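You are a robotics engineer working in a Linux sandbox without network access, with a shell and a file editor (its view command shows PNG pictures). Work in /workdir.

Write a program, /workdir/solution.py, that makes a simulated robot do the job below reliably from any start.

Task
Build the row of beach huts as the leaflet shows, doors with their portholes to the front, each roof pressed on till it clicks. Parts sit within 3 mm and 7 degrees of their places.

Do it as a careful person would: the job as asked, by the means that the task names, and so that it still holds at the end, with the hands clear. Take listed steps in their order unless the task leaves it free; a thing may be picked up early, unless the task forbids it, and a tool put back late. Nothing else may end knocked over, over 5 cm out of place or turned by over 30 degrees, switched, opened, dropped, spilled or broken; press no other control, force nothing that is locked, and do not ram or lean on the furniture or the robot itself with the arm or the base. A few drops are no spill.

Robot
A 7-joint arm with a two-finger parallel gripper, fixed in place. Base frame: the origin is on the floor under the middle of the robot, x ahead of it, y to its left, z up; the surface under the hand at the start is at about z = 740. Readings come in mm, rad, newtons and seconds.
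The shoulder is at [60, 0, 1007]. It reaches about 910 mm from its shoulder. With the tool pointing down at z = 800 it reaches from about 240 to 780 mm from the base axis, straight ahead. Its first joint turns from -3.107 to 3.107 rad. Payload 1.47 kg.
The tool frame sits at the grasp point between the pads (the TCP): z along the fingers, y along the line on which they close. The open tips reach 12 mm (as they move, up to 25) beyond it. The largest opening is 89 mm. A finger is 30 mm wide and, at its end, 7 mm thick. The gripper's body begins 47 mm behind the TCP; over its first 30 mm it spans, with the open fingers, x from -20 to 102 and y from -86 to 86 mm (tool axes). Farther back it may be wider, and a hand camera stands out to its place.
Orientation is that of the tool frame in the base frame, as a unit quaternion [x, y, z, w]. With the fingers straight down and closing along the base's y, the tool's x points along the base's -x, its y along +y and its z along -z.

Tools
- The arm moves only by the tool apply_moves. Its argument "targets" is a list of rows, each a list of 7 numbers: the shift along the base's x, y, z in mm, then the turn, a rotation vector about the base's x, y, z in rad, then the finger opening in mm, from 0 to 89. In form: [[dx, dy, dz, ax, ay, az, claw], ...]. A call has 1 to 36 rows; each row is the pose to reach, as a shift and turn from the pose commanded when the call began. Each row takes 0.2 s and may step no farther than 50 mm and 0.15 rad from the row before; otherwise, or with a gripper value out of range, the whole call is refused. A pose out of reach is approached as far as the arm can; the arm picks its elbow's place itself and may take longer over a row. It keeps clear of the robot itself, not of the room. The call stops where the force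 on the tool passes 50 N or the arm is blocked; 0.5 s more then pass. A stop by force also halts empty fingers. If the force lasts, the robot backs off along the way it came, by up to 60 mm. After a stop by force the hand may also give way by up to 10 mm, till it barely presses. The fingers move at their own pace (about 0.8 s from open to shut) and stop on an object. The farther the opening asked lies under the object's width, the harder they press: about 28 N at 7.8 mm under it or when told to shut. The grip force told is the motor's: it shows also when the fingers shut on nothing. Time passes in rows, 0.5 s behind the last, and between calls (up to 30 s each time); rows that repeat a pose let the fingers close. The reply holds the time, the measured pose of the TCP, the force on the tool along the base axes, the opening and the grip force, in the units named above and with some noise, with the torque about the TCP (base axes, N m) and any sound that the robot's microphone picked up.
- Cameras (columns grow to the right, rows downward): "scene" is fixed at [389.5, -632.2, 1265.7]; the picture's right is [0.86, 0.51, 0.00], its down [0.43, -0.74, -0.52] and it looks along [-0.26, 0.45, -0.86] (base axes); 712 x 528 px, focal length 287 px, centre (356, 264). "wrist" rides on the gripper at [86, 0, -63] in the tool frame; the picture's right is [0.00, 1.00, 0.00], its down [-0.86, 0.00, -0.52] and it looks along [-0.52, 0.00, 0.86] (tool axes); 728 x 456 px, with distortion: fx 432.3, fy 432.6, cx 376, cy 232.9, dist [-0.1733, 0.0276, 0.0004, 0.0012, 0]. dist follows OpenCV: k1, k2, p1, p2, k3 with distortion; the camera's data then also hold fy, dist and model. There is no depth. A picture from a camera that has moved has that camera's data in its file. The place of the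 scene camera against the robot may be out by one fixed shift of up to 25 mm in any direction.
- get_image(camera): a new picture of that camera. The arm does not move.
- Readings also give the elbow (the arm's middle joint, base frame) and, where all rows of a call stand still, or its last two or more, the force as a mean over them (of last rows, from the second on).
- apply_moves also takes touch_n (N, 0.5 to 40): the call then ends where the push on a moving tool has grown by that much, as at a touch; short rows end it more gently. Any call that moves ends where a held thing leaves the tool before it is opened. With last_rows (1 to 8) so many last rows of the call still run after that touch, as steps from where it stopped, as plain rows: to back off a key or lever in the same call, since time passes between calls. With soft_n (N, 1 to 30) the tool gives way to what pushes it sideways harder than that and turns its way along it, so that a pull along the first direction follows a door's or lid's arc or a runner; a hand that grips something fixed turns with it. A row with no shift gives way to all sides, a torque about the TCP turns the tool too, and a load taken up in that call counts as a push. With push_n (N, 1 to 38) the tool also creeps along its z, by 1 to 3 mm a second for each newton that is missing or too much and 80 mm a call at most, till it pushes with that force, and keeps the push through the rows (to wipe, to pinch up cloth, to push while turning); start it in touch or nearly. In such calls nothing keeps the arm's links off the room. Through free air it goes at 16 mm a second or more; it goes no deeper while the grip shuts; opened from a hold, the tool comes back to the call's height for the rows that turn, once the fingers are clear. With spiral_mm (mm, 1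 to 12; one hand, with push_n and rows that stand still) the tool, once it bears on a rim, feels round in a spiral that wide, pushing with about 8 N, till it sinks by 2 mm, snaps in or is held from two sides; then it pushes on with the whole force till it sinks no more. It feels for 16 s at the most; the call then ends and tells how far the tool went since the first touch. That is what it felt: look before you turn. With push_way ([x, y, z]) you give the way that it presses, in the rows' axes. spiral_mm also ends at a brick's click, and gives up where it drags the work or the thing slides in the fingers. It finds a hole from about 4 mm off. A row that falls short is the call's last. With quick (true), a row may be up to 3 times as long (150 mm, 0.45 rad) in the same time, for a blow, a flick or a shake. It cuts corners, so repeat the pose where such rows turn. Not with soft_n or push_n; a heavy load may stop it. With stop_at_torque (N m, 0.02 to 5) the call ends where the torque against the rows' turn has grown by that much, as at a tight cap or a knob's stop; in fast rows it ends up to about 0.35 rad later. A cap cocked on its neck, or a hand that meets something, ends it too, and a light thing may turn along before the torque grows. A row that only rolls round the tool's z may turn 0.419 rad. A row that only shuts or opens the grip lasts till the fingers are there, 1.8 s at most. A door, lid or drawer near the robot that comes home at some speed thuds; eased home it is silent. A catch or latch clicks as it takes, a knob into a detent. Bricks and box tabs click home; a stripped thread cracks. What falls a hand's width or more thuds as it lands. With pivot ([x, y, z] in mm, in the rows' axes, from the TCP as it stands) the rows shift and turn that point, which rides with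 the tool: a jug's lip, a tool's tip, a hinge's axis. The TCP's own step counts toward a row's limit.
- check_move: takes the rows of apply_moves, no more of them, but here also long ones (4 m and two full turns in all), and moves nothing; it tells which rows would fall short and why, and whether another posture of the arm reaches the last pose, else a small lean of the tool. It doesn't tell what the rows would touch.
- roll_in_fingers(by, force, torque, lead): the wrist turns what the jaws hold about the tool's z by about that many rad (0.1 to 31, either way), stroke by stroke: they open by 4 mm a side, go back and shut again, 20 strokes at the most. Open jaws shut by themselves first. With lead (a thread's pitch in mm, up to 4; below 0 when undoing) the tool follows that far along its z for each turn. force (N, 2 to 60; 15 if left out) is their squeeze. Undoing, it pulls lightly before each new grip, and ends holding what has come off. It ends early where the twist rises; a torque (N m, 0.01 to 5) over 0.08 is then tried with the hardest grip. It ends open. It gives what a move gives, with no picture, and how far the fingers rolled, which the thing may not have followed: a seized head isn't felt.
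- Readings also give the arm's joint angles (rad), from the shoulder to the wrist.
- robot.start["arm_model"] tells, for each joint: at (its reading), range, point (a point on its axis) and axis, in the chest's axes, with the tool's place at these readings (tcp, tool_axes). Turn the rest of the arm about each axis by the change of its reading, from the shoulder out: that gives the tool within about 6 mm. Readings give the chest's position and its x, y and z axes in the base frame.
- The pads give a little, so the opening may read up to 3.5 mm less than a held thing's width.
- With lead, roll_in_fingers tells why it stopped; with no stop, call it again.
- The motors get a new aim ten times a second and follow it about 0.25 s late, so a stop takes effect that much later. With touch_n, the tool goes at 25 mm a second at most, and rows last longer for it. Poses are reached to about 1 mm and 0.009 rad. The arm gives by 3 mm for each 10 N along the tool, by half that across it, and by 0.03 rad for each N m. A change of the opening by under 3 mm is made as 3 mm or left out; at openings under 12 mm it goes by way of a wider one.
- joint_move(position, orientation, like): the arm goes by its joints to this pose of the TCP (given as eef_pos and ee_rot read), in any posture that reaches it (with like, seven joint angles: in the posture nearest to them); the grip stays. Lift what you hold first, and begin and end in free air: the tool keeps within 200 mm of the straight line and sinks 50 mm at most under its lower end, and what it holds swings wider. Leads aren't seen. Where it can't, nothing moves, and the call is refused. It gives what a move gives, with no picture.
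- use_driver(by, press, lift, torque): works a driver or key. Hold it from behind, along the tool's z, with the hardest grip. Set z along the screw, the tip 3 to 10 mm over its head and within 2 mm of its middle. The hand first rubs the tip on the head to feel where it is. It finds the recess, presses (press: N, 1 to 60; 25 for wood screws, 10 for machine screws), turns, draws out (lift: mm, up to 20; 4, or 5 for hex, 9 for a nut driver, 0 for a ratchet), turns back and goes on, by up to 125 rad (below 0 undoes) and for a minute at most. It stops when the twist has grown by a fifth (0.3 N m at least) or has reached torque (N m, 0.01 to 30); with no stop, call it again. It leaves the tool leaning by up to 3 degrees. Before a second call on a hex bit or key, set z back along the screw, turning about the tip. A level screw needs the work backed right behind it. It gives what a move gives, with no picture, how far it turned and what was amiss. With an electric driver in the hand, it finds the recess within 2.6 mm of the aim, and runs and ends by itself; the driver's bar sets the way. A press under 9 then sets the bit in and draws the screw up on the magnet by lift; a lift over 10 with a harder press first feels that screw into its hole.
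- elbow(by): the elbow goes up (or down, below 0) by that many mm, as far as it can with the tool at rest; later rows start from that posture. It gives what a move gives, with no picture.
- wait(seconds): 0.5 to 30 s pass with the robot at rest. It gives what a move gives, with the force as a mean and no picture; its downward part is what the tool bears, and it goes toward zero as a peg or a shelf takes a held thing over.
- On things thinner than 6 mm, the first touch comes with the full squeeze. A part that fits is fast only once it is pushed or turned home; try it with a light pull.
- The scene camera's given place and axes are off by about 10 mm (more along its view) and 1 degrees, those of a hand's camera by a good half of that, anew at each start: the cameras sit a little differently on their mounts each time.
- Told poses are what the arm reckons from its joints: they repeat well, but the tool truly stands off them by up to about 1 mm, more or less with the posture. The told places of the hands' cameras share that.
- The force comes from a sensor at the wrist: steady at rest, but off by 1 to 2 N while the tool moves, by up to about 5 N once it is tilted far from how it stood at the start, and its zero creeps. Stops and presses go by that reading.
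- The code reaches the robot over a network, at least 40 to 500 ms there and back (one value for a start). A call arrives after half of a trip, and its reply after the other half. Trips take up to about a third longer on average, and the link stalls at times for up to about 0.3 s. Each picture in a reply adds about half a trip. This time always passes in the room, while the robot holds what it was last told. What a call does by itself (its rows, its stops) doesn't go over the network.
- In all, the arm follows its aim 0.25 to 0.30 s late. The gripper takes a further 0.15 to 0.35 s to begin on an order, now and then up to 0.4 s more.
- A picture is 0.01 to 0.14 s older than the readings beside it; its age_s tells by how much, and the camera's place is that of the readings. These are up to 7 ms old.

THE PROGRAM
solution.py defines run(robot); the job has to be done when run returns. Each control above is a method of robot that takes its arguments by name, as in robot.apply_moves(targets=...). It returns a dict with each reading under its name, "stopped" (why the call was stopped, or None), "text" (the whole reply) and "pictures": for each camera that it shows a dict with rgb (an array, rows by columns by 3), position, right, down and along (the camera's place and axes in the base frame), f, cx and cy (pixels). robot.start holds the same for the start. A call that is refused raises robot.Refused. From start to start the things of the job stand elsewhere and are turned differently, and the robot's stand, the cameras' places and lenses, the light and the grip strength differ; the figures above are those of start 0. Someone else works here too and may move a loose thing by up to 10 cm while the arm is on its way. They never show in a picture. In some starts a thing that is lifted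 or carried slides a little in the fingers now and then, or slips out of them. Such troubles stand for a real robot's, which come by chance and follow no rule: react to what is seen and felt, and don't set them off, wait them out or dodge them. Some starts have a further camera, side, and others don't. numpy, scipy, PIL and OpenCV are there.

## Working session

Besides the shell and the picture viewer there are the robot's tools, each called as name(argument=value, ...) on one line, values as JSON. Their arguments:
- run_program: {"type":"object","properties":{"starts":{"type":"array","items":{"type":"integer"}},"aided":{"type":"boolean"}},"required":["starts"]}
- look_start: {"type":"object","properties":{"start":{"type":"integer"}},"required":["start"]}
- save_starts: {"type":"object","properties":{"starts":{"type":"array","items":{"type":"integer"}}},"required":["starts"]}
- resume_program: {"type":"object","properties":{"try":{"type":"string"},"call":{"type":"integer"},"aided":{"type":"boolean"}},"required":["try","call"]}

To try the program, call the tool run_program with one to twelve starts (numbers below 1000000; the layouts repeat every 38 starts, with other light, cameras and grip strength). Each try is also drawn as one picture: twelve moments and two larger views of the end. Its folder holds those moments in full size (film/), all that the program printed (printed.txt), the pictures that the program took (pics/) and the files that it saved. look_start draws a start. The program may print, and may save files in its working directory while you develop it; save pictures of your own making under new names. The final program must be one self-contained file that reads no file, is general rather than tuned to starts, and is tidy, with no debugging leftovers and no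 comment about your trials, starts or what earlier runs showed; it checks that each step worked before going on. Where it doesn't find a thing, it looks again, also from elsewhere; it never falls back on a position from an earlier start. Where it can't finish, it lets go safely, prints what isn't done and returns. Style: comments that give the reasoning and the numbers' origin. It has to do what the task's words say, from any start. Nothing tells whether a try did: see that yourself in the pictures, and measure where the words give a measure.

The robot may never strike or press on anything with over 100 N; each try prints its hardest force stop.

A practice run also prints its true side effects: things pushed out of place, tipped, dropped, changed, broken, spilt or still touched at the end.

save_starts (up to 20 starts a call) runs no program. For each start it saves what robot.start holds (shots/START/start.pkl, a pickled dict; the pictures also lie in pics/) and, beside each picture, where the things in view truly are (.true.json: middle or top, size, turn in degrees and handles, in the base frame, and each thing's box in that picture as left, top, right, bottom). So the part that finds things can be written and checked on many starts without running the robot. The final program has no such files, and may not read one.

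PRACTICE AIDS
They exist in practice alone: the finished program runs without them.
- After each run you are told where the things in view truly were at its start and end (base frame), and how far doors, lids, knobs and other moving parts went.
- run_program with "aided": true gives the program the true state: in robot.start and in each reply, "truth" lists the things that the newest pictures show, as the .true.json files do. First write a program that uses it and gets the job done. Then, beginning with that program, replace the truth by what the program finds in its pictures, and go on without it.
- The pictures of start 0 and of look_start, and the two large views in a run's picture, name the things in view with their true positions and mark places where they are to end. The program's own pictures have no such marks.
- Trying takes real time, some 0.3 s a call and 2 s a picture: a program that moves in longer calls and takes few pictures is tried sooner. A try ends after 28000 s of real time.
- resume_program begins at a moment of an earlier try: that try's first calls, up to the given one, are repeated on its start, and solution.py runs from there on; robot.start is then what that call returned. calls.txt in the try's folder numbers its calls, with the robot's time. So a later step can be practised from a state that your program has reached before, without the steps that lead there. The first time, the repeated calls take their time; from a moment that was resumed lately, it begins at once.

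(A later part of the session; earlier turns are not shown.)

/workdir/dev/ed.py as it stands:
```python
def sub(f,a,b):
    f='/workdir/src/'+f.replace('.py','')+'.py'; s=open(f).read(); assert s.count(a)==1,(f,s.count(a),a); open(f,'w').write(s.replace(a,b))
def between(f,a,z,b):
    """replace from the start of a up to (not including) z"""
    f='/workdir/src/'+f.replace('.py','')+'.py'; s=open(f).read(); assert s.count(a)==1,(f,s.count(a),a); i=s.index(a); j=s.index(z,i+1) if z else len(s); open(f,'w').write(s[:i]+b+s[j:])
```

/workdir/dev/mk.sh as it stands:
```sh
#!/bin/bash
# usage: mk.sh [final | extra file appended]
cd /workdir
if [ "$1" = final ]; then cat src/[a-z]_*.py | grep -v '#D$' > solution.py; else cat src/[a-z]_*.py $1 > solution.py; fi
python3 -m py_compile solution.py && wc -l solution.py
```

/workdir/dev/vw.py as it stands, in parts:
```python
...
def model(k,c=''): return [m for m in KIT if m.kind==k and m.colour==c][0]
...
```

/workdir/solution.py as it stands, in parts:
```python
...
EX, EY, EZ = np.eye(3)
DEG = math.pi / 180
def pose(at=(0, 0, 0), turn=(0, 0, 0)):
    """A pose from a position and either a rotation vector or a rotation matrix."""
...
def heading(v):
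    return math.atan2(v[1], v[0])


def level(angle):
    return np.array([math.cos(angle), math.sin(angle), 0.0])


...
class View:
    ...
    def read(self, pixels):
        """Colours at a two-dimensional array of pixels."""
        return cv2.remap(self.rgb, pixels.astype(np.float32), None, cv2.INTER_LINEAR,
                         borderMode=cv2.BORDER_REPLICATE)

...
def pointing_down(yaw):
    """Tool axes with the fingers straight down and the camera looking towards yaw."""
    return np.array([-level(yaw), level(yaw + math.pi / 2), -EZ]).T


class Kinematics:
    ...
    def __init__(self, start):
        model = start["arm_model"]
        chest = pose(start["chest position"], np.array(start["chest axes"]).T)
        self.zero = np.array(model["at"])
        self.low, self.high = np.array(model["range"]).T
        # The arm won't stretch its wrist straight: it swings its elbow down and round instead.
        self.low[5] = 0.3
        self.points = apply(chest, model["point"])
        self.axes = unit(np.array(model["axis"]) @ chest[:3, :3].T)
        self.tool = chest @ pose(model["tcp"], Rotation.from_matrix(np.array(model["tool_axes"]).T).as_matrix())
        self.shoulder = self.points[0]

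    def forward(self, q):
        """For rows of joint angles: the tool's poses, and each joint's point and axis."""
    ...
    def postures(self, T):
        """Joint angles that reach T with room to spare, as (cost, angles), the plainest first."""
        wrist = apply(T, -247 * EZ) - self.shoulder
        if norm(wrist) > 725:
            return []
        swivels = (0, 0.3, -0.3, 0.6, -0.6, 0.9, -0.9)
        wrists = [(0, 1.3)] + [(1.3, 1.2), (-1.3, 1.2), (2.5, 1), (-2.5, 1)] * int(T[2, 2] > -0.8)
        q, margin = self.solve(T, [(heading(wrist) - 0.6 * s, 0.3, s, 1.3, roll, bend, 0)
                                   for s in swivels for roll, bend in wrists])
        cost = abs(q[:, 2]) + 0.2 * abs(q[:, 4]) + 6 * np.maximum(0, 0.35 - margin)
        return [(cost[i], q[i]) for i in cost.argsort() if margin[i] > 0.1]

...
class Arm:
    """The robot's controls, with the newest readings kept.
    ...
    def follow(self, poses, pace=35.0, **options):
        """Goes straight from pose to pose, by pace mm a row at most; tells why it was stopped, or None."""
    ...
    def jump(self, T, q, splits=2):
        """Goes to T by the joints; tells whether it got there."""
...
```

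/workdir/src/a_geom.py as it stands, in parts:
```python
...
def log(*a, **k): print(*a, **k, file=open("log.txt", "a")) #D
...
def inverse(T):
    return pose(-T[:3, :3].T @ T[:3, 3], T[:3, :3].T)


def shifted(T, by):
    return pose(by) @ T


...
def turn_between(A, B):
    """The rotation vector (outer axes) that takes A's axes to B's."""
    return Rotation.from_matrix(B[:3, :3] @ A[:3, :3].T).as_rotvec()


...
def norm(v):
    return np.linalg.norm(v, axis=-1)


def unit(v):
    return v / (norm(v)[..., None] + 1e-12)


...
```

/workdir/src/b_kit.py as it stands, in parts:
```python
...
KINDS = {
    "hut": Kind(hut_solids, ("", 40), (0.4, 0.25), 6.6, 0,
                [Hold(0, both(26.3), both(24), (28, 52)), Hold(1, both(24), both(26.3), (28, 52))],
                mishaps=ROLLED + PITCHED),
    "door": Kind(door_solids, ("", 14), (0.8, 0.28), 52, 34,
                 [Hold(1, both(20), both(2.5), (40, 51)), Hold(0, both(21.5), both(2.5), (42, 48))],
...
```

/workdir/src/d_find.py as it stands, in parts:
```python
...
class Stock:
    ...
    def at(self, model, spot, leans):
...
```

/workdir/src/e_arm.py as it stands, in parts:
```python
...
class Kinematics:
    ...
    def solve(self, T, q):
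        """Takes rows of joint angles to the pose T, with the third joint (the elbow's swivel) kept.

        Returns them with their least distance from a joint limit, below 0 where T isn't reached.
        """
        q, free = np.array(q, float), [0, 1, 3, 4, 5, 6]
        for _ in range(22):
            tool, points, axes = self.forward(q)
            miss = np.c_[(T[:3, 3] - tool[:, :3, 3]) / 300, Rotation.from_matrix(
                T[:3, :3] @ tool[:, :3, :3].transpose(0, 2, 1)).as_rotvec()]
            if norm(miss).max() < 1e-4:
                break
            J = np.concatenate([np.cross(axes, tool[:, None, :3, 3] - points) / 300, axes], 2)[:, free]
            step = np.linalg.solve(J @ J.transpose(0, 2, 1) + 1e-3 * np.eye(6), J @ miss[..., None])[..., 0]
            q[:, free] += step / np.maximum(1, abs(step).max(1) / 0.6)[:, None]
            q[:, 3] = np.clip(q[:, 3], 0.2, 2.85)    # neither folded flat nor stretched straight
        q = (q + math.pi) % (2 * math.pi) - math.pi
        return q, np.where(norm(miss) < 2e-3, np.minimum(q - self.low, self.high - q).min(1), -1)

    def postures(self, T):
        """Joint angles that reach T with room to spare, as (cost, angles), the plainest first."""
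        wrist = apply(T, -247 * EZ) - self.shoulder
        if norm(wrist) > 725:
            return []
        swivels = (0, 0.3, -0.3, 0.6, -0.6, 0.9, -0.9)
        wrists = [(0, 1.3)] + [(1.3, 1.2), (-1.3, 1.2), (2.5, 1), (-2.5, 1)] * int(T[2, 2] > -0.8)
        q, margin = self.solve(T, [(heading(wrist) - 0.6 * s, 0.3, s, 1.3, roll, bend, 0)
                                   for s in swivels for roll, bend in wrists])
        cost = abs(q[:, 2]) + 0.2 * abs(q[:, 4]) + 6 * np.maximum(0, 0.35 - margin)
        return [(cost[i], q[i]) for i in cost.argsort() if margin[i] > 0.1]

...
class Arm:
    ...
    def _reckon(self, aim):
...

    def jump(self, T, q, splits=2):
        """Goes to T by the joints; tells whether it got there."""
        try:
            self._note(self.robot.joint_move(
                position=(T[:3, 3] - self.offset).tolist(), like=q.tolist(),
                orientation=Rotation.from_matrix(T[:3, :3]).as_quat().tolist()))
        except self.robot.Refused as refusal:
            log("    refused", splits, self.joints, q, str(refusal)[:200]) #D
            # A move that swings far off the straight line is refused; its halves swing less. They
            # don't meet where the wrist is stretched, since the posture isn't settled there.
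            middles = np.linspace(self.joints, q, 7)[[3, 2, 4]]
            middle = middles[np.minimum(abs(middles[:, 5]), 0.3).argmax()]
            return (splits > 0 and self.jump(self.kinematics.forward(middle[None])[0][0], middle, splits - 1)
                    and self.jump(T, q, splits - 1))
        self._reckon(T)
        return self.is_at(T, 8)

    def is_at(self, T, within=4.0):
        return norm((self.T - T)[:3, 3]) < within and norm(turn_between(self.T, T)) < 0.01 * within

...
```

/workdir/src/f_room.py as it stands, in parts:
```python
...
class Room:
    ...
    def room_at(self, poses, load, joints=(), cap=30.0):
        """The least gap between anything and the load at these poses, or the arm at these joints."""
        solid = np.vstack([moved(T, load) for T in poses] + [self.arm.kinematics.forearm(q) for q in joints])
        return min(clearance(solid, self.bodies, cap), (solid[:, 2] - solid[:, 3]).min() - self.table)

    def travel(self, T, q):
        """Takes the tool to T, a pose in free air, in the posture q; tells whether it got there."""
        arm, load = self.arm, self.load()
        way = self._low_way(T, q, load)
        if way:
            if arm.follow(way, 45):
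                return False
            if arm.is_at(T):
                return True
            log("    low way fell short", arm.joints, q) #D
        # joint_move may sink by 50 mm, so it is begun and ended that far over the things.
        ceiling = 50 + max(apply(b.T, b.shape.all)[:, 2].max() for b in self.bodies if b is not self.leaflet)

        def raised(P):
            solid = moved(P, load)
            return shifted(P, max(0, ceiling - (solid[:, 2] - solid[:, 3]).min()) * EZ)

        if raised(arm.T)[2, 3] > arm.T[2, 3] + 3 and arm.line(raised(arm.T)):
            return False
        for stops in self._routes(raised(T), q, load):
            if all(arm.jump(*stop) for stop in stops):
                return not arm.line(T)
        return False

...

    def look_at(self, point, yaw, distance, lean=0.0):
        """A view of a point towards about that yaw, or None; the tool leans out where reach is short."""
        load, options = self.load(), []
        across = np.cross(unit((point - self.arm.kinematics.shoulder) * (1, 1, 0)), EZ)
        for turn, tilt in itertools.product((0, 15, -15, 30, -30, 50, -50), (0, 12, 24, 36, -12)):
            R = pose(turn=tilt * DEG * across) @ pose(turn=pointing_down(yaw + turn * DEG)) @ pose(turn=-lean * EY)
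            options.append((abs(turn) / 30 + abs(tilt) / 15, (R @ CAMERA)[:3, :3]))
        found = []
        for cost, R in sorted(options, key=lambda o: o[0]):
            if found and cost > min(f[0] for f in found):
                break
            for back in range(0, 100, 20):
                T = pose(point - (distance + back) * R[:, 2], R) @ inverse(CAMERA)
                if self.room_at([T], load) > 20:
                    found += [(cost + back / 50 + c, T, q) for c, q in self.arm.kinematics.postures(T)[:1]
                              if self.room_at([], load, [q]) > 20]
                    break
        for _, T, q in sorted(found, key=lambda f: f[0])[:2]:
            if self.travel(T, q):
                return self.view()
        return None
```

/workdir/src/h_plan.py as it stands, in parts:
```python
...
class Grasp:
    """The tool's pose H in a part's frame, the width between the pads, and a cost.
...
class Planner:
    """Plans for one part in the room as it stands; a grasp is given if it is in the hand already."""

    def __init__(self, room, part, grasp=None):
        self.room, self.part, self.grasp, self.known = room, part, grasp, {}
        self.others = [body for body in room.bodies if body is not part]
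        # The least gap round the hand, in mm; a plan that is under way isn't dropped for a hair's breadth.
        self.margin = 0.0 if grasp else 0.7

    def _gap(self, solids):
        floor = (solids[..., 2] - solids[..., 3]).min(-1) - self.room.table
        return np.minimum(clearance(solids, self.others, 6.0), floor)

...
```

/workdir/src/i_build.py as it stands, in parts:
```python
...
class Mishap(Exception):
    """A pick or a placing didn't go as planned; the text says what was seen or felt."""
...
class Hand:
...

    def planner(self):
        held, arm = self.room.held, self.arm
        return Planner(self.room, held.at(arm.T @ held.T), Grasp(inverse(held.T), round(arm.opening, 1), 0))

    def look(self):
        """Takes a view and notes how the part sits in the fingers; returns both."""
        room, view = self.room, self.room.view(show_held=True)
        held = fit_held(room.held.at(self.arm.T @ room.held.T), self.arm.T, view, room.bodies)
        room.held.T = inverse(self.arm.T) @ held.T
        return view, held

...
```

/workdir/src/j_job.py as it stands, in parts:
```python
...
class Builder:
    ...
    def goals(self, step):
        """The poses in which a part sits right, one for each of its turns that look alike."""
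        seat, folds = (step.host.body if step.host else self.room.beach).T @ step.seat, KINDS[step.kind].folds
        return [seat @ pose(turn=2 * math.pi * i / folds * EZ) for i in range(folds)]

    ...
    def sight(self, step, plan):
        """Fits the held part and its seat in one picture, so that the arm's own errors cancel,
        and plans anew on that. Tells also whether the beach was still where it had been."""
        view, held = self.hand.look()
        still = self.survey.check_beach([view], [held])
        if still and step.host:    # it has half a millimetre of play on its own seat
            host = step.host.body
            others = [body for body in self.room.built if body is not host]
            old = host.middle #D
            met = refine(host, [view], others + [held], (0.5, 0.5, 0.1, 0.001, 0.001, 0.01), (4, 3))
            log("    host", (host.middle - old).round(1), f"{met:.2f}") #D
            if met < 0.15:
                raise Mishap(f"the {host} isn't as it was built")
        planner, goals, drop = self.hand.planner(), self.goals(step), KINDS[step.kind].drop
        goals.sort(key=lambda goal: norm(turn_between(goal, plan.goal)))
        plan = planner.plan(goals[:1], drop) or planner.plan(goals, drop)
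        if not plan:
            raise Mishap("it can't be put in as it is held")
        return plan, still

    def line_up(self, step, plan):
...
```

run_program(starts=[0])

```text
start 0: the program ran to its end; ended at 94 s after 38 calls; force stops 2, the hardest at 62 N; side effects: none; picture: runs/017_start0/film.png
truly, at the start (base frame, mm): model beach middle [435.0, -499.0, 756.0], turned -126.0 degrees; red beach hut middle [544.0, -259.0, 774.0], turned -176.0 degrees; yellow hut door middle [228.0, -624.0, 775.0], turned -135.0 degrees; finial middle [40.0, -742.0, 768.0], turned 86.0 degrees; yellow beach hut middle [605.0, -61.0, 774.0], turned -132.0 degrees; blue hut door middle [271.0, -666.0, 775.0], turned -135.0 degrees; finial middle [179.0, -636.0, 768.0], turned 55.0 degrees; green beach hut middle [487.0, -192.0, 774.0], turned -132.0 degrees; red hut door middle [179.0, -673.0, 775.0], turned -135.0 degrees; finial middle [85.0, -633.0, 768.0], turned -26.0 degrees; blue beach hut middle [546.0, -127.0, 774.0], turned -132.0 degrees; green hut door middle [222.0, -716.0, 775.0], turned -135.0 degrees; finial middle [98.0, -663.0, 770.0], turned -135.0 degrees; rowing boat middle [-62.0, -676.0, 753.0], turned 43.0 degrees; gull post middle [161.0, -544.0, 766.0], turned 2.0 degrees; parasol middle [37.0, -559.0, 770.0], turned 136.0 degrees
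truly, at the end (base frame, mm): model beach middle [434.0, -501.0, 756.0], turned -126.0 degrees; red beach hut middle [544.0, -275.0, 774.0], turned -2.0 degrees; yellow hut door middle [228.0, -624.0, 775.0], turned -135.0 degrees; finial middle [40.0, -742.0, 768.0], turned 86.0 degrees; yellow beach hut middle [605.0, -61.0, 774.0], turned -132.0 degrees; blue hut door middle [271.0, -666.0, 775.0], turned -135.0 degrees; finial middle [179.0, -636.0, 768.0], turned 55.0 degrees; green beach hut middle [447.0, -246.0, 771.0], turned -145.0 degrees; red hut door middle [179.0, -673.0, 775.0], turned -135.0 degrees; finial middle [85.0, -633.0, 768.0], turned -26.0 degrees; blue beach hut middle [520.0, -198.0, 774.0], turned 163.0 degrees; green hut door middle [222.0, -716.0, 775.0], turned -135.0 degrees; finial middle [98.0, -663.0, 770.0], turned -135.0 degrees; rowing boat middle [-62.0, -676.0, 753.0], turned 43.0 degrees; gull post middle [161.0, -544.0, 766.0], turned 2.0 degrees; parasol middle [37.0, -559.0, 770.0], turned 136.0 degrees
None True [-1.28  0.38  0.1   1.65  0.46  1.35  1.04] off 0.1 4
None True [ 1.74  1.35 -1.56  2.49  0.78  0.45  0.76] off 1.58 8
stopped in row 7: the force on the tool passed its limit at 52 N (the readings are from after the stop); the commanded pose is now the measured one False [ 1.27  1.21 -1.34  2.35  0.79  0.61  0.77] off 2.47 3
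stopped in row 3: the force on the tool passed its limit at 62 N (the readings are from after the stop); the commanded pose is now the measured one False [ 1.2   1.15 -1.32  2.37  0.81  0.55  0.69] off 3.1 2
None True [-0.81  0.72 -1.54  1.6   1.03  1.59  1.56] off 0.84 9
None True [-2.96  0.25  1.43  2.44 -0.73 -0.08 -0.24] off 1.44 12
None True [-1.84  0.74  0.82  1.27 -0.07  1.58  1.1 ] off 0.82 7
None True [ 1.87  0.81 -1.75  2.83 -0.11 -0.32  1.04] off 1.74 9
None True [-1.4   0.77 -0.73  1.16  0.72  1.82  0.4 ] off 0.4 10
None True [-2.47  0.66  1.58  2.42 -0.59  0.07 -0.29] off 1.58 11
None True [-1.57  0.87  0.53  0.91 -0.61  2.12 -0.33] off 0.55 6
every row is in reach
```

```bash
cd /workdir
cat > dev/p.py <<'E'
exec(open('/workdir/dev/ed.py').read())
sub('e_arm','''        self.low, self.high = np.array(model["range"]).T
''','''        self.low, self.high = np.array(model["range"]).T
        # The arm won't stretch its wrist straight: it swings its elbow down and round instead.
        self.low[5] = 0.3
''')
sub('e_arm','''[(0, -0.8), (1.5, 1.2), (-1.5, 1.2)]''','''[(1.3, 1.2), (-1.3, 1.2), (2.5, 1), (-2.5, 1)]''')
E
python3 dev/p.py; sh dev/mk.sh; cat >> solution.py <<'E'

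def run(robot):
    np.set_printoptions(precision=1, suppress=True, linewidth=200)
    arm = Arm(robot); K = arm.kinematics
    H = pose(500 * level(-1.0) + 980 * EZ, pointing_down(0.5)); home = K.postures(H)[0][1]
    def by_rows(q):
        line = np.linspace(arm.joints, q, 3 + int(abs(q - arm.joints).max() / 0.1))[1:]; worst = 0
        for i in range(0, len(line), 5):
            s = arm.follow(list(K.forward(line[i:i + 5])[0]), 45)
            worst = max(worst, abs(arm.joints - line[i:i + 5][-1]).max())
            if s or worst > 0.8: return f"ABORT {s} {worst:.1f}"
        return f"{worst:.1f}"
    def by_joints(T, q):
        return f"{abs(arm.joints - q).max():.1f}" if arm.jump(T, q, 0) else "REFUSED"
    by_joints(H, home)
    for tilt, a in ((45, 0), (70, 0), (70, 25), (70, -50), (60, 50), (85, 70), (70, -90), (70, 130), (45, -30)):
        d = level(-0.8 + a * DEG)
        T = pose(560 * level(-0.8) + 950 * EZ, (pose(turn=tilt * DEG * np.cross(d, EZ)) @ pose(turn=pointing_down(heading(d) + math.pi)))[:3, :3])
        p = K.postures(T)
        if not p: print(tilt, a, "none"); continue
        q = p[0][1]
        r = [by_joints(T, q), by_joints(H, home), by_rows(q), by_rows(home), by_joints(H, home)]
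        print(tilt, a, round(p[0][0], 1), q, *r)
E
```

```text
2307 solution.py
```

run_program(starts=[0])

```text
start 0: the program ran to its end; ended at 256 s after 114 calls; force stops 0; side effects: none; picture: runs/018_start0/film.png
truly, at the start (base frame, mm): model beach middle [435.0, -499.0, 756.0], turned -126.0 degrees; red beach hut middle [544.0, -259.0, 774.0], turned -176.0 degrees; yellow hut door middle [228.0, -624.0, 775.0], turned -135.0 degrees; finial middle [40.0, -742.0, 768.0], turned 86.0 degrees; yellow beach hut middle [605.0, -61.0, 774.0], turned -132.0 degrees; blue hut door middle [271.0, -666.0, 775.0], turned -135.0 degrees; finial middle [179.0, -636.0, 768.0], turned 55.0 degrees; green beach hut middle [487.0, -192.0, 774.0], turned -132.0 degrees; red hut door middle [179.0, -673.0, 775.0], turned -135.0 degrees; finial middle [85.0, -633.0, 768.0], turned -26.0 degrees; blue beach hut middle [546.0, -127.0, 774.0], turned -132.0 degrees; green hut door middle [222.0, -716.0, 775.0], turned -135.0 degrees; finial middle [98.0, -663.0, 770.0], turned -135.0 degrees; rowing boat middle [-62.0, -676.0, 753.0], turned 43.0 degrees; gull post middle [161.0, -544.0, 766.0], turned 2.0 degrees; parasol middle [37.0, -559.0, 770.0], turned 136.0 degrees
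truly, at the end (base frame, mm): model beach middle [435.0, -499.0, 756.0], turned -126.0 degrees; red beach hut middle [544.0, -259.0, 774.0], turned -176.0 degrees; yellow hut door middle [228.0, -624.0, 775.0], turned -135.0 degrees; finial middle [40.0, -742.0, 768.0], turned 86.0 degrees; yellow beach hut middle [605.0, -61.0, 774.0], turned -132.0 degrees; blue hut door middle [271.0, -666.0, 775.0], turned -135.0 degrees; finial middle [179.0, -636.0, 768.0], turned 55.0 degrees; green beach hut middle [487.0, -192.0, 774.0], turned -132.0 degrees; red hut door middle [179.0, -673.0, 775.0], turned -135.0 degrees; finial middle [85.0, -633.0, 768.0], turned -26.0 degrees; blue beach hut middle [546.0, -127.0, 774.0], turned -132.0 degrees; green hut door middle [222.0, -716.0, 775.0], turned -135.0 degrees; finial middle [98.0, -663.0, 770.0], turned -135.0 degrees; rowing boat middle [-62.0, -676.0, 753.0], turned 43.0 degrees; gull post middle [161.0, -544.0, 766.0], turned 2.0 degrees; parasol middle [37.0, -559.0, 770.0], turned 136.0 degrees
45 0 none
70 0 2.3 [-1.5 -0.1  0.6  2.5  2.9  0.5 -2.9] 0.1 0.3 0.3 0.1 0.1
70 25 0.4 [-1.1 -0.   0.   2.5  2.   0.8 -2.5] 0.0 0.0 0.1 0.1 0.1
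70 -50 0.3 [-0.6  0.1  0.   2.4 -1.7  1.   2.4] 0.1 0.2 0.0 0.2 0.2
60 50 0.3 [-1.2  0.1  0.   2.2  1.3  1.  -2.2] 0.1 0.2 0.2 0.2 0.2
85 70 0.3 [-1.4  0.5  0.   1.9  1.3  1.6 -2.5] 0.0 0.1 0.1 0.2 0.2
70 -90 0.2 [-0.4  0.5  0.   1.8 -1.1  1.6  2.3] 0.1 0.1 0.1 0.1 0.1
70 130 none
45 -30 2.5 [ 0.1 -0.1 -0.9  2.4 -1.4  0.4  1.7] 0.0 0.2 ABORT None 0.8 0.3 0.3
```

```bash
cd /workdir; export OMP_NUM_THREADS=1 OPENBLAS_NUM_THREADS=1; cat > dev/p.py <<'E'
exec(open('/workdir/dev/ed.py').read())
sub('e_arm','self.low[5] = 0.3\n','self.low[5] = 0.35\n')
sub('e_arm','''        """Takes rows of joint angles to the pose T, with the third joint (the elbow's swivel) kept.
''','''        """Takes rows of joint angles to the pose T, or each to its own, with the elbow's swivel kept.
''')
sub('e_arm','''np.c_[(T[:3, 3] - tool[:, :3, 3]) / 300, Rotation.from_matrix(
                T[:3, :3] @ tool''','''np.c_[(T[..., :3, 3] - tool[:, :3, 3]) / 300, Rotation.from_matrix(
                T[..., :3, :3] @ tool''')
sub('e_arm','''    def postures(self, T):''','''    def draw_in(self, poses, like):
        """The poses, each drawn in as far as a bent elbow demands, and their joints; or two Nones."""
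        poses = np.array(poses)
        for _ in range(8):
            joints, margin = self.solve(poses, like)
            short = (margin < 0) | (joints[:, 3] < 0.5)
            if not short.any():
                return poses, joints
            poses[short, :2, 3] -= 12 * unit(poses[short, :2, 3] - self.shoulder[:2])
        return None, None

    def postures(self, T):''')
between('e_arm','            # A move that swings far off','        self._reckon(T)\n        return self.is_at(T, 8)','''            # A move that swings far off the straight line is refused; its halves swing less.
            middle = (self.joints + q) / 2
            return (splits > 0 and self.jump(self.kinematics.forward(middle[None])[0][0], middle, splits - 1)
                    and self.jump(T, q, splits - 1))
''')
sub('e_arm','def jump(self, T, q, splits=2):','def jump(self, T, q, splits=1):')
between('f_room','        if raised(arm.T)[2, 3] > arm.T[2, 3] + 3','    def look_at(','''        if raised(arm.T)[2, 3] > arm.T[2, 3] + 3:
            above, _ = arm.kinematics.draw_in([raised(arm.T)], [arm.joints])
            if above is None or arm.follow([shifted(arm.aim, 15 * EZ), above[0]]):
                return False
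        for stops in self._routes(raised(T), q, load):
            if all(arm.jump(*stop) for stop in stops):
                return not arm.follow([shifted(T, min(15, max(0, (arm.T - T)[2, 3])) * EZ), T])
        return False

    def _low_way(self, T, q, load):
        """Poses that lead to T 20 mm over the things with the elbow as it is; None if that won't do."""
        arm, kinematics = self.arm, self.arm.kinematics
        (end,), (margin,) = kinematics.solve(T, [np.r_[q[:2], arm.joints[2], q[3:]]])
        change = abs(end - arm.joints)
        if margin < 0.12 or change[4] > 1.2:
            return None
        count = 3 + int(max(norm(T[:3, 3] - arm.T[:3, 3]) / 35, change.max() / 0.12))
        line = np.linspace(arm.joints, end, count)
        poses, least = kinematics.forward(line)[0], min(21, self.room_at([arm.T, T], load)) - 1
        poses[:, 2, 3] = np.linspace(arm.T[2, 3], T[2, 3], count)
        poses[0], poses[-1] = arm.T, T
        for lift in (None, 0, 20, 40, 70, 100):
            if lift is not None:
                poses[:, 2, 3] = max(arm.T[2, 3], T[2, 3]) + lift
            way, joints = kinematics.draw_in(poses, line)
            if way is None or self.room_at([], load, joints[::3]) < 12:
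                continue
            legs = [*np.linspace(arm.T, way[0], 4), *np.linspace(way[-1], T, 4)]
            if self.room_at(way, load) > (least if lift is None else 20) and self.room_at(legs, load) > least / 2:
                # A pose given twice keeps its corner from being cut.
                return [*way[1:], T] if lift is None else [way[0], *way, way[-1], T]
        return None

    def _routes(self, T, q, load):
        """Lists of (pose, joints) that lead to T clear of the leaflet, the most direct first."""
        arm, kinematics = self.arm, self.arm.kinematics

        def stop(P, like, radius=np.inf, lift=0):
            out = (P[:3, 3] - kinematics.shoulder) * (1, 1, 0)
            poses, joints = kinematics.draw_in([shifted(P, lift * EZ - max(0, norm(out) - radius) * unit(out))], [like])
            return poses is not None and (poses[0], joints[0])

        # Drawing in takes the hand off the table, where a part that slips is lost; so it comes last.
        end = stop(T, q)
        for first, last, *detour in ((0, 0), (1, 0, 560), (0, 1, 560), (1, 1, 560), (1, 1, 560, 90),
                                     (1, 0, 450), (0, 1, 450), (1, 1, 450, 90), (1, 1, 330, 90)):
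            stops = [stop(arm.T, arm.joints, *detour)] * first + [stop(T, q, *detour)] * last + [end]
            if all(stops):
                joints = [arm.joints] + [s[1] for s in stops]
                way = np.vstack([np.linspace(a, b, 14)[1:] for a, b in zip(joints, joints[1:])])
                ends = min(self.room_at([P], load, [j]) for P, j in (end, (arm.T, arm.joints)))
                if self.room_at(kinematics.forward(way)[0], load, way[::3]) > min(25, ends - 5):
                    yield stops

''')
E
python3 dev/p.py; sh dev/mk.sh; grep -n -A3 "^def unit" src/a_geom.py;  python3 dev/lg.py 016_start1 143-160 | cut -c1-150; python3 dev/lg.py 016_start38 254-258 | cut -c1-150;  python3 dev/lg.py 016_start38 305-318 | cut -c1-150
```

```text
2317 solution.py
62:def unit(v):
63-    return v / (norm(v)[..., None] + 1e-12)
64-
65-
143  sits [0.4 0.1 0.7] [0.1 -0.2 -0.1]
144 roof on the blue hut: cost 3.6 tilts 40/40 w57.0 rise 0 call 341 view 78
145  seen roof [-0.3 0.2 1 ] [-0 0 0] 1.4 0.45
146  grip 57.2 57.0 [0.1 -0.4 -0.4] [0 0.1 -0 ]
147  held [0.1 0 -0.2] -0.4 2.7 0.95* | [0.1 0 -0.1] -0.2 2.7 0.88 | [0 0.1 -0.7] -0.9 2.8 0.82 | 
148  beach [0.3 0.4 1 ] 0.43
149  host [0 0 0] 0.00
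150  MISHAP roof: the blue hut isn't as it was built call 353 view 81
151  held [-0 0 -0.1] -0.2 2.6 0.96* | [0 0 -0.2] -0.1 2.6 0.90 | [-0 0 -0.5] -0.5 2.7 0.81 | 
152  held [-0 0 -0.2] -0.1 0.7 0.68* | [-0 -0 -0.2] -0.1 0.7 0.61 | [-0 0 -0.6] -0.5 0.7 0.53 | 
153  seen roof [0.2 0.2 -0.2] [0.1 0 0.1] 1.7 0.48
154  seen roof [-0.3 -0.1 -1.7] [-0 0 -0.1] 1.3 0.51
155 roof on the blue hut: cost 0.1 tilts 0/0 w57.0 rise 0 call 373 view 87
156  seen roof [0.1 0.3 -0.2] [0.3 -0.1 -0 ] 0.4 0.52
157  grip 56.8 57.0 [0.6 -0.3 -0.3] [0.3 0.3 0.9]
158  held [0.1 0 -0.4] 0.5 1.8 0.86* | [0.1 0 -0.5] 0.2 1.9 0.76 | [0.2 0 -0.4] 0.9 1.8 0.70 | 
159  beach [0.3 -0.6 0.4] 0.48
160  host [0 -0 -0.1] 0.60
254  beach [-0.9 0.7 -0 ] 0.40
255  held [-0.1 0 -0 ] -0.6 2.2 0.66* | [-0.1 0 -0.1] -0.2 2.2 0.56 | [-0.3 0 0 ] -2.1 2.2 0.54 | 
256  beach [-0.1 -0.2 -0.2] 0.39
257  tap [0 0] left 1.8 of 8.0 [-0.3 0.2 -0.2] [0 -0.3]
258  in: left -0.7 [-0.2 0.3 1.9]
305 missing
306 gull: cost 2.5 tilts 10/10 w14.0 rise 0 call 608 view 129
307  seen gull [0.3 0.1 -0.3] [0 -0 0.2] 2.0 0.30
308  grip 14.1 14.0 [0 0.7 -0.6] [0 0.3 -0.6]
309  held [-0.3 -0.1 -0.2] 0.1 1.3 0.38* | [-0 -0.1 1.8] 0.0 1.3 0.24 | [-0.2 -0.1 -0.4] -0.0 1.3 0.21 | 
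310  beach [0.7 0.3 0.1] 0.41
311  MISHAP gull: it can't be put in as it is held call 621 view 132
312  held [-0 -0 -0] 0.0 1.1 0.35* | [-0 -0 -0] 0.0 1.1 0.28 | [0.1 0 -0.3] 0.0 1.1 0.18 | 
313  held [0 -0 0] -0.0 1.1 0.29* | [-0.1 -0 0.5] -0.1 1.0 0.19 | [-1.1 -0.1 2.4] 0.0 1.2 0.12 | 
314  seen gull [-0.1 0.6 -0 ] [0 0 0.8] 1.3 0.29
315  seen gull [-0 -0.7 -0.4] [0 0 -0.4] 1.2 0.30
316 gull: cost 2.3 tilts 10/10 w14.0 rise 0 call 641 view 138
317  seen gull [0.2 0.2 -0.3] [0 0 -0.1] 1.1 0.29
318  grip 14.1 14.0 [0 0.3 -0.2] [0 0 -0.2]
```

```bash
cd /workdir; sed -n '/^def refine/,$p' src/c_see.py
```

```text
def refine(body, views, others=(), spread=(5, 5, 5, 0.2, 0.2, 0.2), reaches=(8, 4, 3), axes=np.eye(3), riders=()):
    """Moves a body onto its edges in the views; returns the share of its edges that are met.

    spread is how far (mm, rad; along and about the axes) the pose may be from the given one.
    riders move with the body, and their edges count with its own.
    """
    first, frame, group = body.at(body.T), np.kron(np.eye(2), axes), [body, *riders]
    stiffness = frame @ np.diag(np.array(spread, float) ** -2) @ frame.T
    body.edges = np.zeros((1, 6)), np.zeros(1)
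    for reach in reaches:
        outlines = [Outline(view, member, [b for b in (*others, *group) if b is not member], reach)
                    for view in views for member in group
                    if member is body or view.within(view.project(member.middle), -60)]
        if sum(o.count for o in outlines) < 10:
            return 0.0
        lag = np.r_[first.middle - body.middle, turn_between(body.T, first.T)]
        motion = np.vstack([o.motion(body.middle) for o in outlines])
        step, met = align(outlines, motion, stiffness, lag, reach)
        body.edges, move = (motion @ frame, met), nudge(step, body.middle)
        for member in group:
            member.T = move @ member.T
    return met.mean()
```

```bash
cd /workdir; cat > dev/p.py <<'E'
exec(open('/workdir/dev/ed.py').read())
sub('j_job','            if met < 0.15:\n','            if met < 0.15 and len(host.edges[1]) > 60:    # with fewer edges it is hidden\n')
sub('j_job','''        planner, goals, drop = self.hand.planner(), self.goals(step), KINDS[step.kind].drop
        goals.sort(key=lambda goal: norm(turn_between(goal, plan.goal)))
        plan = planner.plan(goals[:1], drop) or planner.plan(goals, drop)
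        if not plan:
            raise Mishap("it can't be put in as it is held")
        return plan, still
''','''        goals = sorted(self.goals(step), key=lambda goal: norm(turn_between(goal, plan.goal)))
        # A plan that is under way isn't dropped for a hair's breadth: the last stretch goes by touch.
        for margin, choice in ((0, goals[:1]), (-0.8, goals[:1]), (0, goals)):
            plan = self.hand.planner(margin).plan(choice, KINDS[step.kind].drop)
            if plan:
                return plan, still
        raise Mishap("it can't be put in as it is held")
''')
sub('j_job','''log("    host", (host.middle - old).round(1), f"{met:.2f}")''','''log("    host", (host.middle - old).round(1), f"{met:.2f}", len(host.edges[1]))''')
between('h_plan','''    """Plans for one part in the room as it stands;''','    def _gap(','''    """Plans for one part in the room as it stands, with at least margin mm round the hand.

    A grasp is given if the part is in the hand already.
    """

    def __init__(self, room, part, grasp=None, margin=0.7):
        self.room, self.part, self.grasp, self.margin, self.known = room, part, grasp, margin, {}
        self.others = [body for body in room.bodies if body is not part]

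''')
between('i_build','    def planner(self):','    def look(self):','''    def planner(self, margin=0.0):
        held, arm = self.room.held, self.arm
        grasp = Grasp(inverse(held.T), round(arm.opening, 1), 0)
        return Planner(self.room, held.at(arm.T @ held.T), grasp, margin)

''')
E
python3 dev/p.py; sh dev/mk.sh; cat > dev/sm.sh <<'E'
#!/bin/sh
# summary of the unusual events of a run: sm.sh 019
for d in /workdir/runs/$1_*; do echo "== ${d##*_}"; grep -n -E "refused|fell short|MISHAP|free:|^    !|aside|tilts ([4-9][0-9]/|[0-9]+/[4-9][0-9])|short by" $d/log.txt | sed -E 's/the commanded pose is now the measured one//; s/ on the (roof on the )?/ /; s/ view [0-9]+//; s/ +/ /g' | cut -c1-${2:-130}; done
E
```

```text
2320 solution.py
```

run_program(starts=[47,76,91,49,57,70])

```text
start 47: the program ran to its end; ended at 2103 s after 880 calls; force stops 0; side effects: none; picture: runs/019_start47/film.png
truly, at the start (base frame, mm): model beach middle [417.0, -333.0, 756.0], turned -137.0 degrees; red beach hut middle [553.0, -140.0, 774.0], turned -144.0 degrees; yellow hut door middle [258.0, -513.0, 775.0], turned -135.0 degrees; finial middle [228.0, -262.0, 760.0], turned 83.0 degrees; yellow beach hut middle [644.0, 34.0, 774.0], turned -144.0 degrees; blue hut door middle [300.0, -555.0, 775.0], turned -135.0 degrees; finial middle [133.0, -499.0, 768.0], turned -29.0 degrees; green beach hut middle [502.0, -69.0, 774.0], turned -144.0 degrees; red hut door middle [208.0, -562.0, 775.0], turned -135.0 degrees; finial middle [178.0, -481.0, 770.0], turned -83.0 degrees; blue beach hut middle [573.0, -18.0, 774.0], turned -144.0 degrees; green hut door middle [251.0, -605.0, 775.0], turned -135.0 degrees; finial middle [215.0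, -511.0, 754.0], turned 44.0 degrees; rowing boat middle [356.0, -605.0, 751.0], turned -142.0 degrees; gull post middle [65.0, -472.0, 776.0], turned -144.0 degrees; parasol middle [35.0, -646.0, 771.0], turned -27.0 degrees
truly, at the end (base frame, mm): model beach middle [417.0, -333.0, 756.0], turned -137.0 degrees; red beach hut middle [525.0, -286.0, 786.0], turned -137.0 degrees; yellow hut door middle [511.0, -272.0, 785.0], turned -137.0 degrees; finial middle [417.0, -387.0, 843.0], turned 108.0 degrees; yellow beach hut middle [471.0, -336.0, 786.0], turned -137.0 degrees; blue hut door middle [457.0, -322.0, 785.0], turned -136.0 degrees; finial middle [472.0, -336.0, 843.0], turned 75.0 degrees; green beach hut middle [417.0, -387.0, 786.0], turned -137.0 degrees; red hut door middle [404.0, -372.0, 785.0], turned -137.0 degrees; finial middle [525.0, -286.0, 843.0], turned -39.0 degrees; blue beach hut middle [363.0, -438.0, 786.0], turned -137.0 degrees; green hut door middle [350.0, -424.0, 785.0], turned -137.0 degrees; finial middle [540.0, -75.0, 754.0], turned -152.0 degrees; rowing boat middle [454.0, -233.0, 764.0], turned -137.0 degrees; gull post middle [299.0, -379.0, 779.0], turned -137.0 degrees; parasol middle [352.0, -329.0, 780.0], turned -77.0 degrees
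finial: it can't be put in as it is held.
boat: it isn't where it was.
Not done: finial on the roof on the blue hut.

start 76: the program ran to its end; ended at 1516 s after 663 calls; force stops 0; side effects: none; picture: runs/019_start76/film.png
truly, at the start (base frame, mm): model beach middle [435.0, -499.0, 756.0], turned -126.0 degrees; red beach hut middle [544.0, -259.0, 774.0], turned -176.0 degrees; yellow hut door middle [228.0, -624.0, 775.0], turned -135.0 degrees; finial middle [40.0, -742.0, 768.0], turned 86.0 degrees; yellow beach hut middle [605.0, -61.0, 774.0], turned -132.0 degrees; blue hut door middle [271.0, -666.0, 775.0], turned -135.0 degrees; finial middle [179.0, -636.0, 768.0], turned 55.0 degrees; green beach hut middle [487.0, -192.0, 774.0], turned -132.0 degrees; red hut door middle [179.0, -673.0, 775.0], turned -135.0 degrees; finial middle [85.0, -633.0, 768.0], turned -26.0 degrees; blue beach hut middle [546.0, -127.0, 774.0], turned -132.0 degrees; green hut door middle [222.0, -716.0, 775.0], turned -135.0 degrees; finial middle [98.0, -663.0, 770.0], turned -135.0 degrees; rowing boat middle [-62.0, -676.0, 753.0], turned 43.0 degrees; gull post middle [161.0, -544.0, 766.0], turned 2.0 degrees; parasol middle [37.0, -559.0, 770.0], turned 136.0 degrees
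truly, at the end (base frame, mm): model beach middle [435.0, -499.0, 756.0], turned -126.0 degrees; red beach hut middle [532.0, -433.0, 786.0], turned -126.0 degrees; yellow hut door middle [516.0, -422.0, 785.0], turned -126.0 degrees; finial middle [489.0, -493.0, 843.0], turned 146.0 degrees; yellow beach hut middle [489.0, -493.0, 786.0], turned -126.0 degrees; blue hut door middle [473.0, -481.0, 785.0], turned -126.0 degrees; finial middle [401.0, -612.0, 843.0], turned 76.0 degrees; green beach hut middle [446.0, -553.0, 786.0], turned -126.0 degrees; red hut door middle [429.0, -540.0, 785.0], turned -126.0 degrees; finial middle [446.0, -553.0, 843.0], turned 31.0 degrees; blue beach hut middle [401.0, -612.0, 786.0], turned -126.0 degrees; green hut door middle [385.0, -601.0, 785.0], turned -126.0 degrees; finial middle [532.0, -433.0, 843.0], turned -108.0 degrees; rowing boat middle [453.0, -395.0, 764.0], turned -126.0 degrees; gull post middle [327.0, -567.0, 779.0], turned -127.0 degrees; parasol middle [370.0, -508.0, 780.0], turned 114.0 degrees
gull: it didn't stay as it was set down.
The row of beach huts is built.

start 91: the program ran to its end; ended at 1704 s after 733 calls; force stops 0; side effects: none; picture: runs/019_start91/film.png
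truly, at the start (base frame, mm): model beach middle [409.0, -284.0, 756.0], turned -137.0 degrees; red beach hut middle [548.0, -80.0, 774.0], turned -129.0 degrees; yellow hut door middle [260.0, -451.0, 775.0], turned -132.0 degrees; finial middle [301.0, -548.0, 760.0], turned 6.0 degrees; yellow beach hut middle [592.0, 111.0, 774.0], turned -129.0 degrees; blue hut door middle [305.0, -491.0, 775.0], turned -132.0 degrees; finial middle [134.0, -450.0, 768.0], turned -57.0 degrees; green beach hut middle [481.0, -26.0, 774.0], turned -129.0 degrees; red hut door middle [213.0, -503.0, 775.0], turned -132.0 degrees; finial middle [200.0, -480.0, 768.0], turned 87.0 degrees; blue beach hut middle [536.0, 43.0, 774.0], turned -129.0 degrees; green hut door middle [258.0, -543.0, 775.0], turned -132.0 degrees; finial middle [98.0, -533.0, 754.0], turned -40.0 degrees; rowing boat middle [11.0, -563.0, 753.0], turned -51.0 degrees; gull post middle [50.0, -395.0, 748.0], turned 90.0 degrees; parasol middle [96.0, -635.0, 770.0], turned 72.0 degrees
truly, at the end (base frame, mm): model beach middle [409.0, -284.0, 756.0], turned -137.0 degrees; red beach hut middle [517.0, -238.0, 786.0], turned -138.0 degrees; finial middle [408.0, -339.0, 843.0], turned 35.0 degrees; yellow beach hut middle [463.0, -288.0, 786.0], turned -137.0 degrees; finial middle [517.0, -238.0, 843.0], turned -30.0 degrees; green beach hut middle [409.0, -339.0, 786.0], turned -137.0 degrees; finial middle [463.0, -288.0, 843.0], turned 123.0 degrees; blue beach hut middle [354.0, -389.0, 786.0], turned -137.0 degrees; finial middle [354.0, -389.0, 843.0], turned 124.0 degrees; rowing boat middle [446.0, -185.0, 764.0], turned -137.0 degrees; gull post middle [289.0, -330.0, 779.0], turned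 -137.0 degrees; parasol middle [344.0, -280.0, 780.0], turned 103.0 degrees; lifebuoy middle [393.0, -235.0, 765.0], turned -47.0 degrees; hut roof middle [409.0, -339.0, 821.0], turned -137.0 degrees; hut roof middle [354.0, -389.0, 821.0], turned -137.0 degrees; hut roof middle [463.0, -288.0, 821.0], turned -137.0 degrees
roof: the fingers didn't close on it.
The row of beach huts is built.

start 49: the program ran to its end; ended at 1536 s after 688 calls; force stops 0; side effects: none; picture: runs/019_start49/film.png
truly, at the start (base frame, mm): model beach middle [534.0, -377.0, 756.0], turned -131.0 degrees; red beach hut middle [636.0, -147.0, 774.0], turned -52.0 degrees; yellow hut door middle [331.0, -513.0, 775.0], turned -136.0 degrees; finial middle [355.0, -535.0, 768.0], turned 135.0 degrees; yellow beach hut middle [700.0, 34.0, 774.0], turned -138.0 degrees; blue hut door middle [373.0, -556.0, 775.0], turned -136.0 degrees; finial middle [225.0, -570.0, 768.0], turned 179.0 degrees; green beach hut middle [569.0, -83.0, 774.0], turned -138.0 degrees; red hut door middle [281.0, -562.0, 775.0], turned -136.0 degrees; finial middle [176.0, -530.0, 768.0], turned 74.0 degrees; blue beach hut middle [634.0, -24.0, 774.0], turned -138.0 degrees; green hut door middle [322.0, -605.0, 775.0], turned -136.0 degrees; finial middle [277.0, -526.0, 768.0], turned -82.0 degrees; rowing boat middle [326.0, -663.0, 751.0], turned -68.0 degrees; gull post middle [417.0, -602.0, 768.0], turned -162.0 degrees; parasol middle [97.0, -498.0, 768.0], turned 39.0 degrees
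truly, at the end (base frame, mm): model beach middle [534.0, -377.0, 756.0], turned -131.0 degrees; red beach hut middle [637.0, -319.0, 786.0], turned -132.0 degrees; finial middle [540.0, -431.0, 843.0], turned -172.0 degrees; yellow beach hut middle [588.0, -375.0, 786.0], turned -131.0 degrees; finial middle [491.0, -486.0, 843.0], turned -134.0 degrees; green beach hut middle [540.0, -431.0, 786.0], turned -132.0 degrees; finial middle [637.0, -319.0, 843.0], turned 119.0 degrees; blue beach hut middle [491.0, -487.0, 786.0], turned -131.0 degrees; finial middle [588.0, -374.0, 843.0], turned -63.0 degrees; rowing boat middle [561.0, -274.0, 764.0], turned -131.0 degrees; gull post middle [420.0, -435.0, 779.0], turned -131.0 degrees; parasol middle [469.0, -380.0, 780.0], turned -9.0 degrees; lifebuoy middle [513.0, -329.0, 765.0], turned -41.0 degrees; hut roof middle [540.0, -431.0, 821.0], turned -132.0 degrees; hut roof middle [491.0, -487.0, 821.0], turned -131.0 degrees; hut roof middle [588.0, -375.0, 821.0], turned -131.0 degrees
red hut: the fingers didn't close on it.
boat: the hand was stopped on its way.
While setting a part down: the hand was stopped on its way.
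The row of beach huts is built.

start 57: the program ran to its end; ended at 2951 s after 1178 calls; force stops 0; side effects: hut boat on the floor; picture: runs/019_start57/film.png
truly, at the start (base frame, mm): model beach middle [484.0, -350.0, 756.0], turned -142.0 degrees; red beach hut middle [576.0, -110.0, 774.0], turned -134.0 degrees; yellow hut door middle [293.0, -477.0, 775.0], turned -135.0 degrees; finial middle [226.0, -273.0, 760.0], turned 71.0 degrees; yellow beach hut middle [635.0, 78.0, 774.0], turned -134.0 degrees; blue hut door middle [336.0, -520.0, 775.0], turned -135.0 degrees; finial middle [226.0, -453.0, 770.0], turned -135.0 degrees; green beach hut middle [522.0, -54.0, 774.0], turned -119.0 degrees; red hut door middle [244.0, -527.0, 775.0], turned -135.0 degrees; finial middle [249.0, -477.0, 768.0], turned -157.0 degrees; blue beach hut middle [574.0, 14.0, 774.0], turned -134.0 degrees; green hut door middle [286.0, -569.0, 775.0], turned -135.0 degrees; finial middle [172.0, -527.0, 770.0], turned 114.0 degrees; rowing boat middle [103.0, -403.0, 751.0], turned -133.0 degrees; gull post middle [77.0, -634.0, 752.0], turned 66.0 degrees; parasol middle [16.0, -467.0, 770.0], turned 13.0 degrees
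truly, at the end (base frame, mm): model beach middle [484.0, -350.0, 756.0], turned -142.0 degrees; red beach hut middle [596.0, -314.0, 786.0], turned -142.0 degrees; finial middle [596.0, -314.0, 843.0], turned 122.0 degrees; yellow beach hut middle [537.0, -359.0, 786.0], turned -142.0 degrees; finial middle [537.0, -359.0, 843.0], turned -99.0 degrees; green beach hut middle [479.0, -404.0, 786.0], turned -142.0 degrees; finial middle [479.0, -404.0, 843.0], turned -128.0 degrees; blue beach hut middle [420.0, -450.0, 786.0], turned -142.0 degrees; finial middle [420.0, -450.0, 843.0], turned 146.0 degrees; rowing boat middle [-232.0, -409.0, 11.0], turned -76.0 degrees; gull post middle [361.0, -385.0, 779.0], turned -142.0 degrees; parasol middle [420.0, -340.0, 780.0], turned 98.0 degrees; lifebuoy middle [473.0, -299.0, 765.0], turned 37.0 degrees; hut roof middle [537.0, -359.0, 821.0], turned -142.0 degrees; hut roof middle [479.0, -404.0, 821.0], turned -142.0 degrees; hut roof middle [420.0, -450.0, 821.0], turned -142.0 degrees
finial: it didn't go in.
boat: it slipped out of the fingers.
gull: it didn't go in.
While setting a part down: it didn't stay as it was set down.
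Not done: boat.

start 70: the program did not end by itself; ended at 1269 s after 514 calls; force stops 0; side effects: hut finial1 is still touched; picture: runs/019_start70/film.png
truly, at the start (base frame, mm): model beach middle [475.0, -348.0, 756.0], turned -141.0 degrees; red beach hut middle [598.0, -104.0, 774.0], turned -137.0 degrees; yellow hut door middle [293.0, -477.0, 775.0], turned -135.0 degrees; finial middle [29.0, -549.0, 746.0], turned -142.0 degrees; yellow beach hut middle [667.0, 80.0, 774.0], turned -137.0 degrees; blue hut door middle [336.0, -520.0, 775.0], turned -135.0 degrees; finial middle [172.0, -462.0, 754.0], turned -136.0 degrees; green beach hut middle [539.0, -25.0, 774.0], turned -75.0 degrees; red hut door middle [244.0, -527.0, 775.0], turned -135.0 degrees; finial middle [235.0, -494.0, 768.0], turned 83.0 degrees; blue beach hut middle [603.0, 20.0, 774.0], turned -137.0 degrees; green hut door middle [286.0, -569.0, 775.0], turned -135.0 degrees; finial middle [180.0, -534.0, 768.0], turned -104.0 degrees; rowing boat middle [71.0, -541.0, 759.0], turned -138.0 degrees; gull post middle [2.0, -509.0, 752.0], turned 51.0 degrees; parasol middle [298.0, -668.0, 771.0], turned 15.0 degrees
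truly, at the end (base frame, mm): model beach middle [475.0, -348.0, 756.0], turned -141.0 degrees; red beach hut middle [586.0, -308.0, 786.0], turned -141.0 degrees; finial middle [547.0, -42.0, 754.0], turned 29.0 degrees; yellow beach hut middle [529.0, -355.0, 786.0], turned -141.0 degrees; finial middle [473.0, -402.0, 888.0], turned -171.0 degrees; green beach hut middle [472.0, -403.0, 786.0], turned -141.0 degrees; finial middle [586.0, -308.0, 843.0], turned 121.0 degrees; blue beach hut middle [415.0, -449.0, 786.0], turned -140.0 degrees; finial middle [530.0, -355.0, 843.0], turned -78.0 degrees; rowing boat middle [71.0, -541.0, 759.0], turned -138.0 degrees; gull post middle [2.0, -509.0, 752.0], turned 51.0 degrees; parasol middle [298.0, -668.0, 771.0], turned 15.0 degrees; lifebuoy middle [245.0, -626.0, 753.0], turned 80.0 degrees; hut roof middle [586.0, -308.0, 821.0], turned -141.0 degrees; hut roof middle [415.0, -449.0, 821.0], turned -140.0 degrees; hut roof middle [472.0, -403.0, 821.0], turned -141.0 degrees
finial: it can't be put in as it is held.
```

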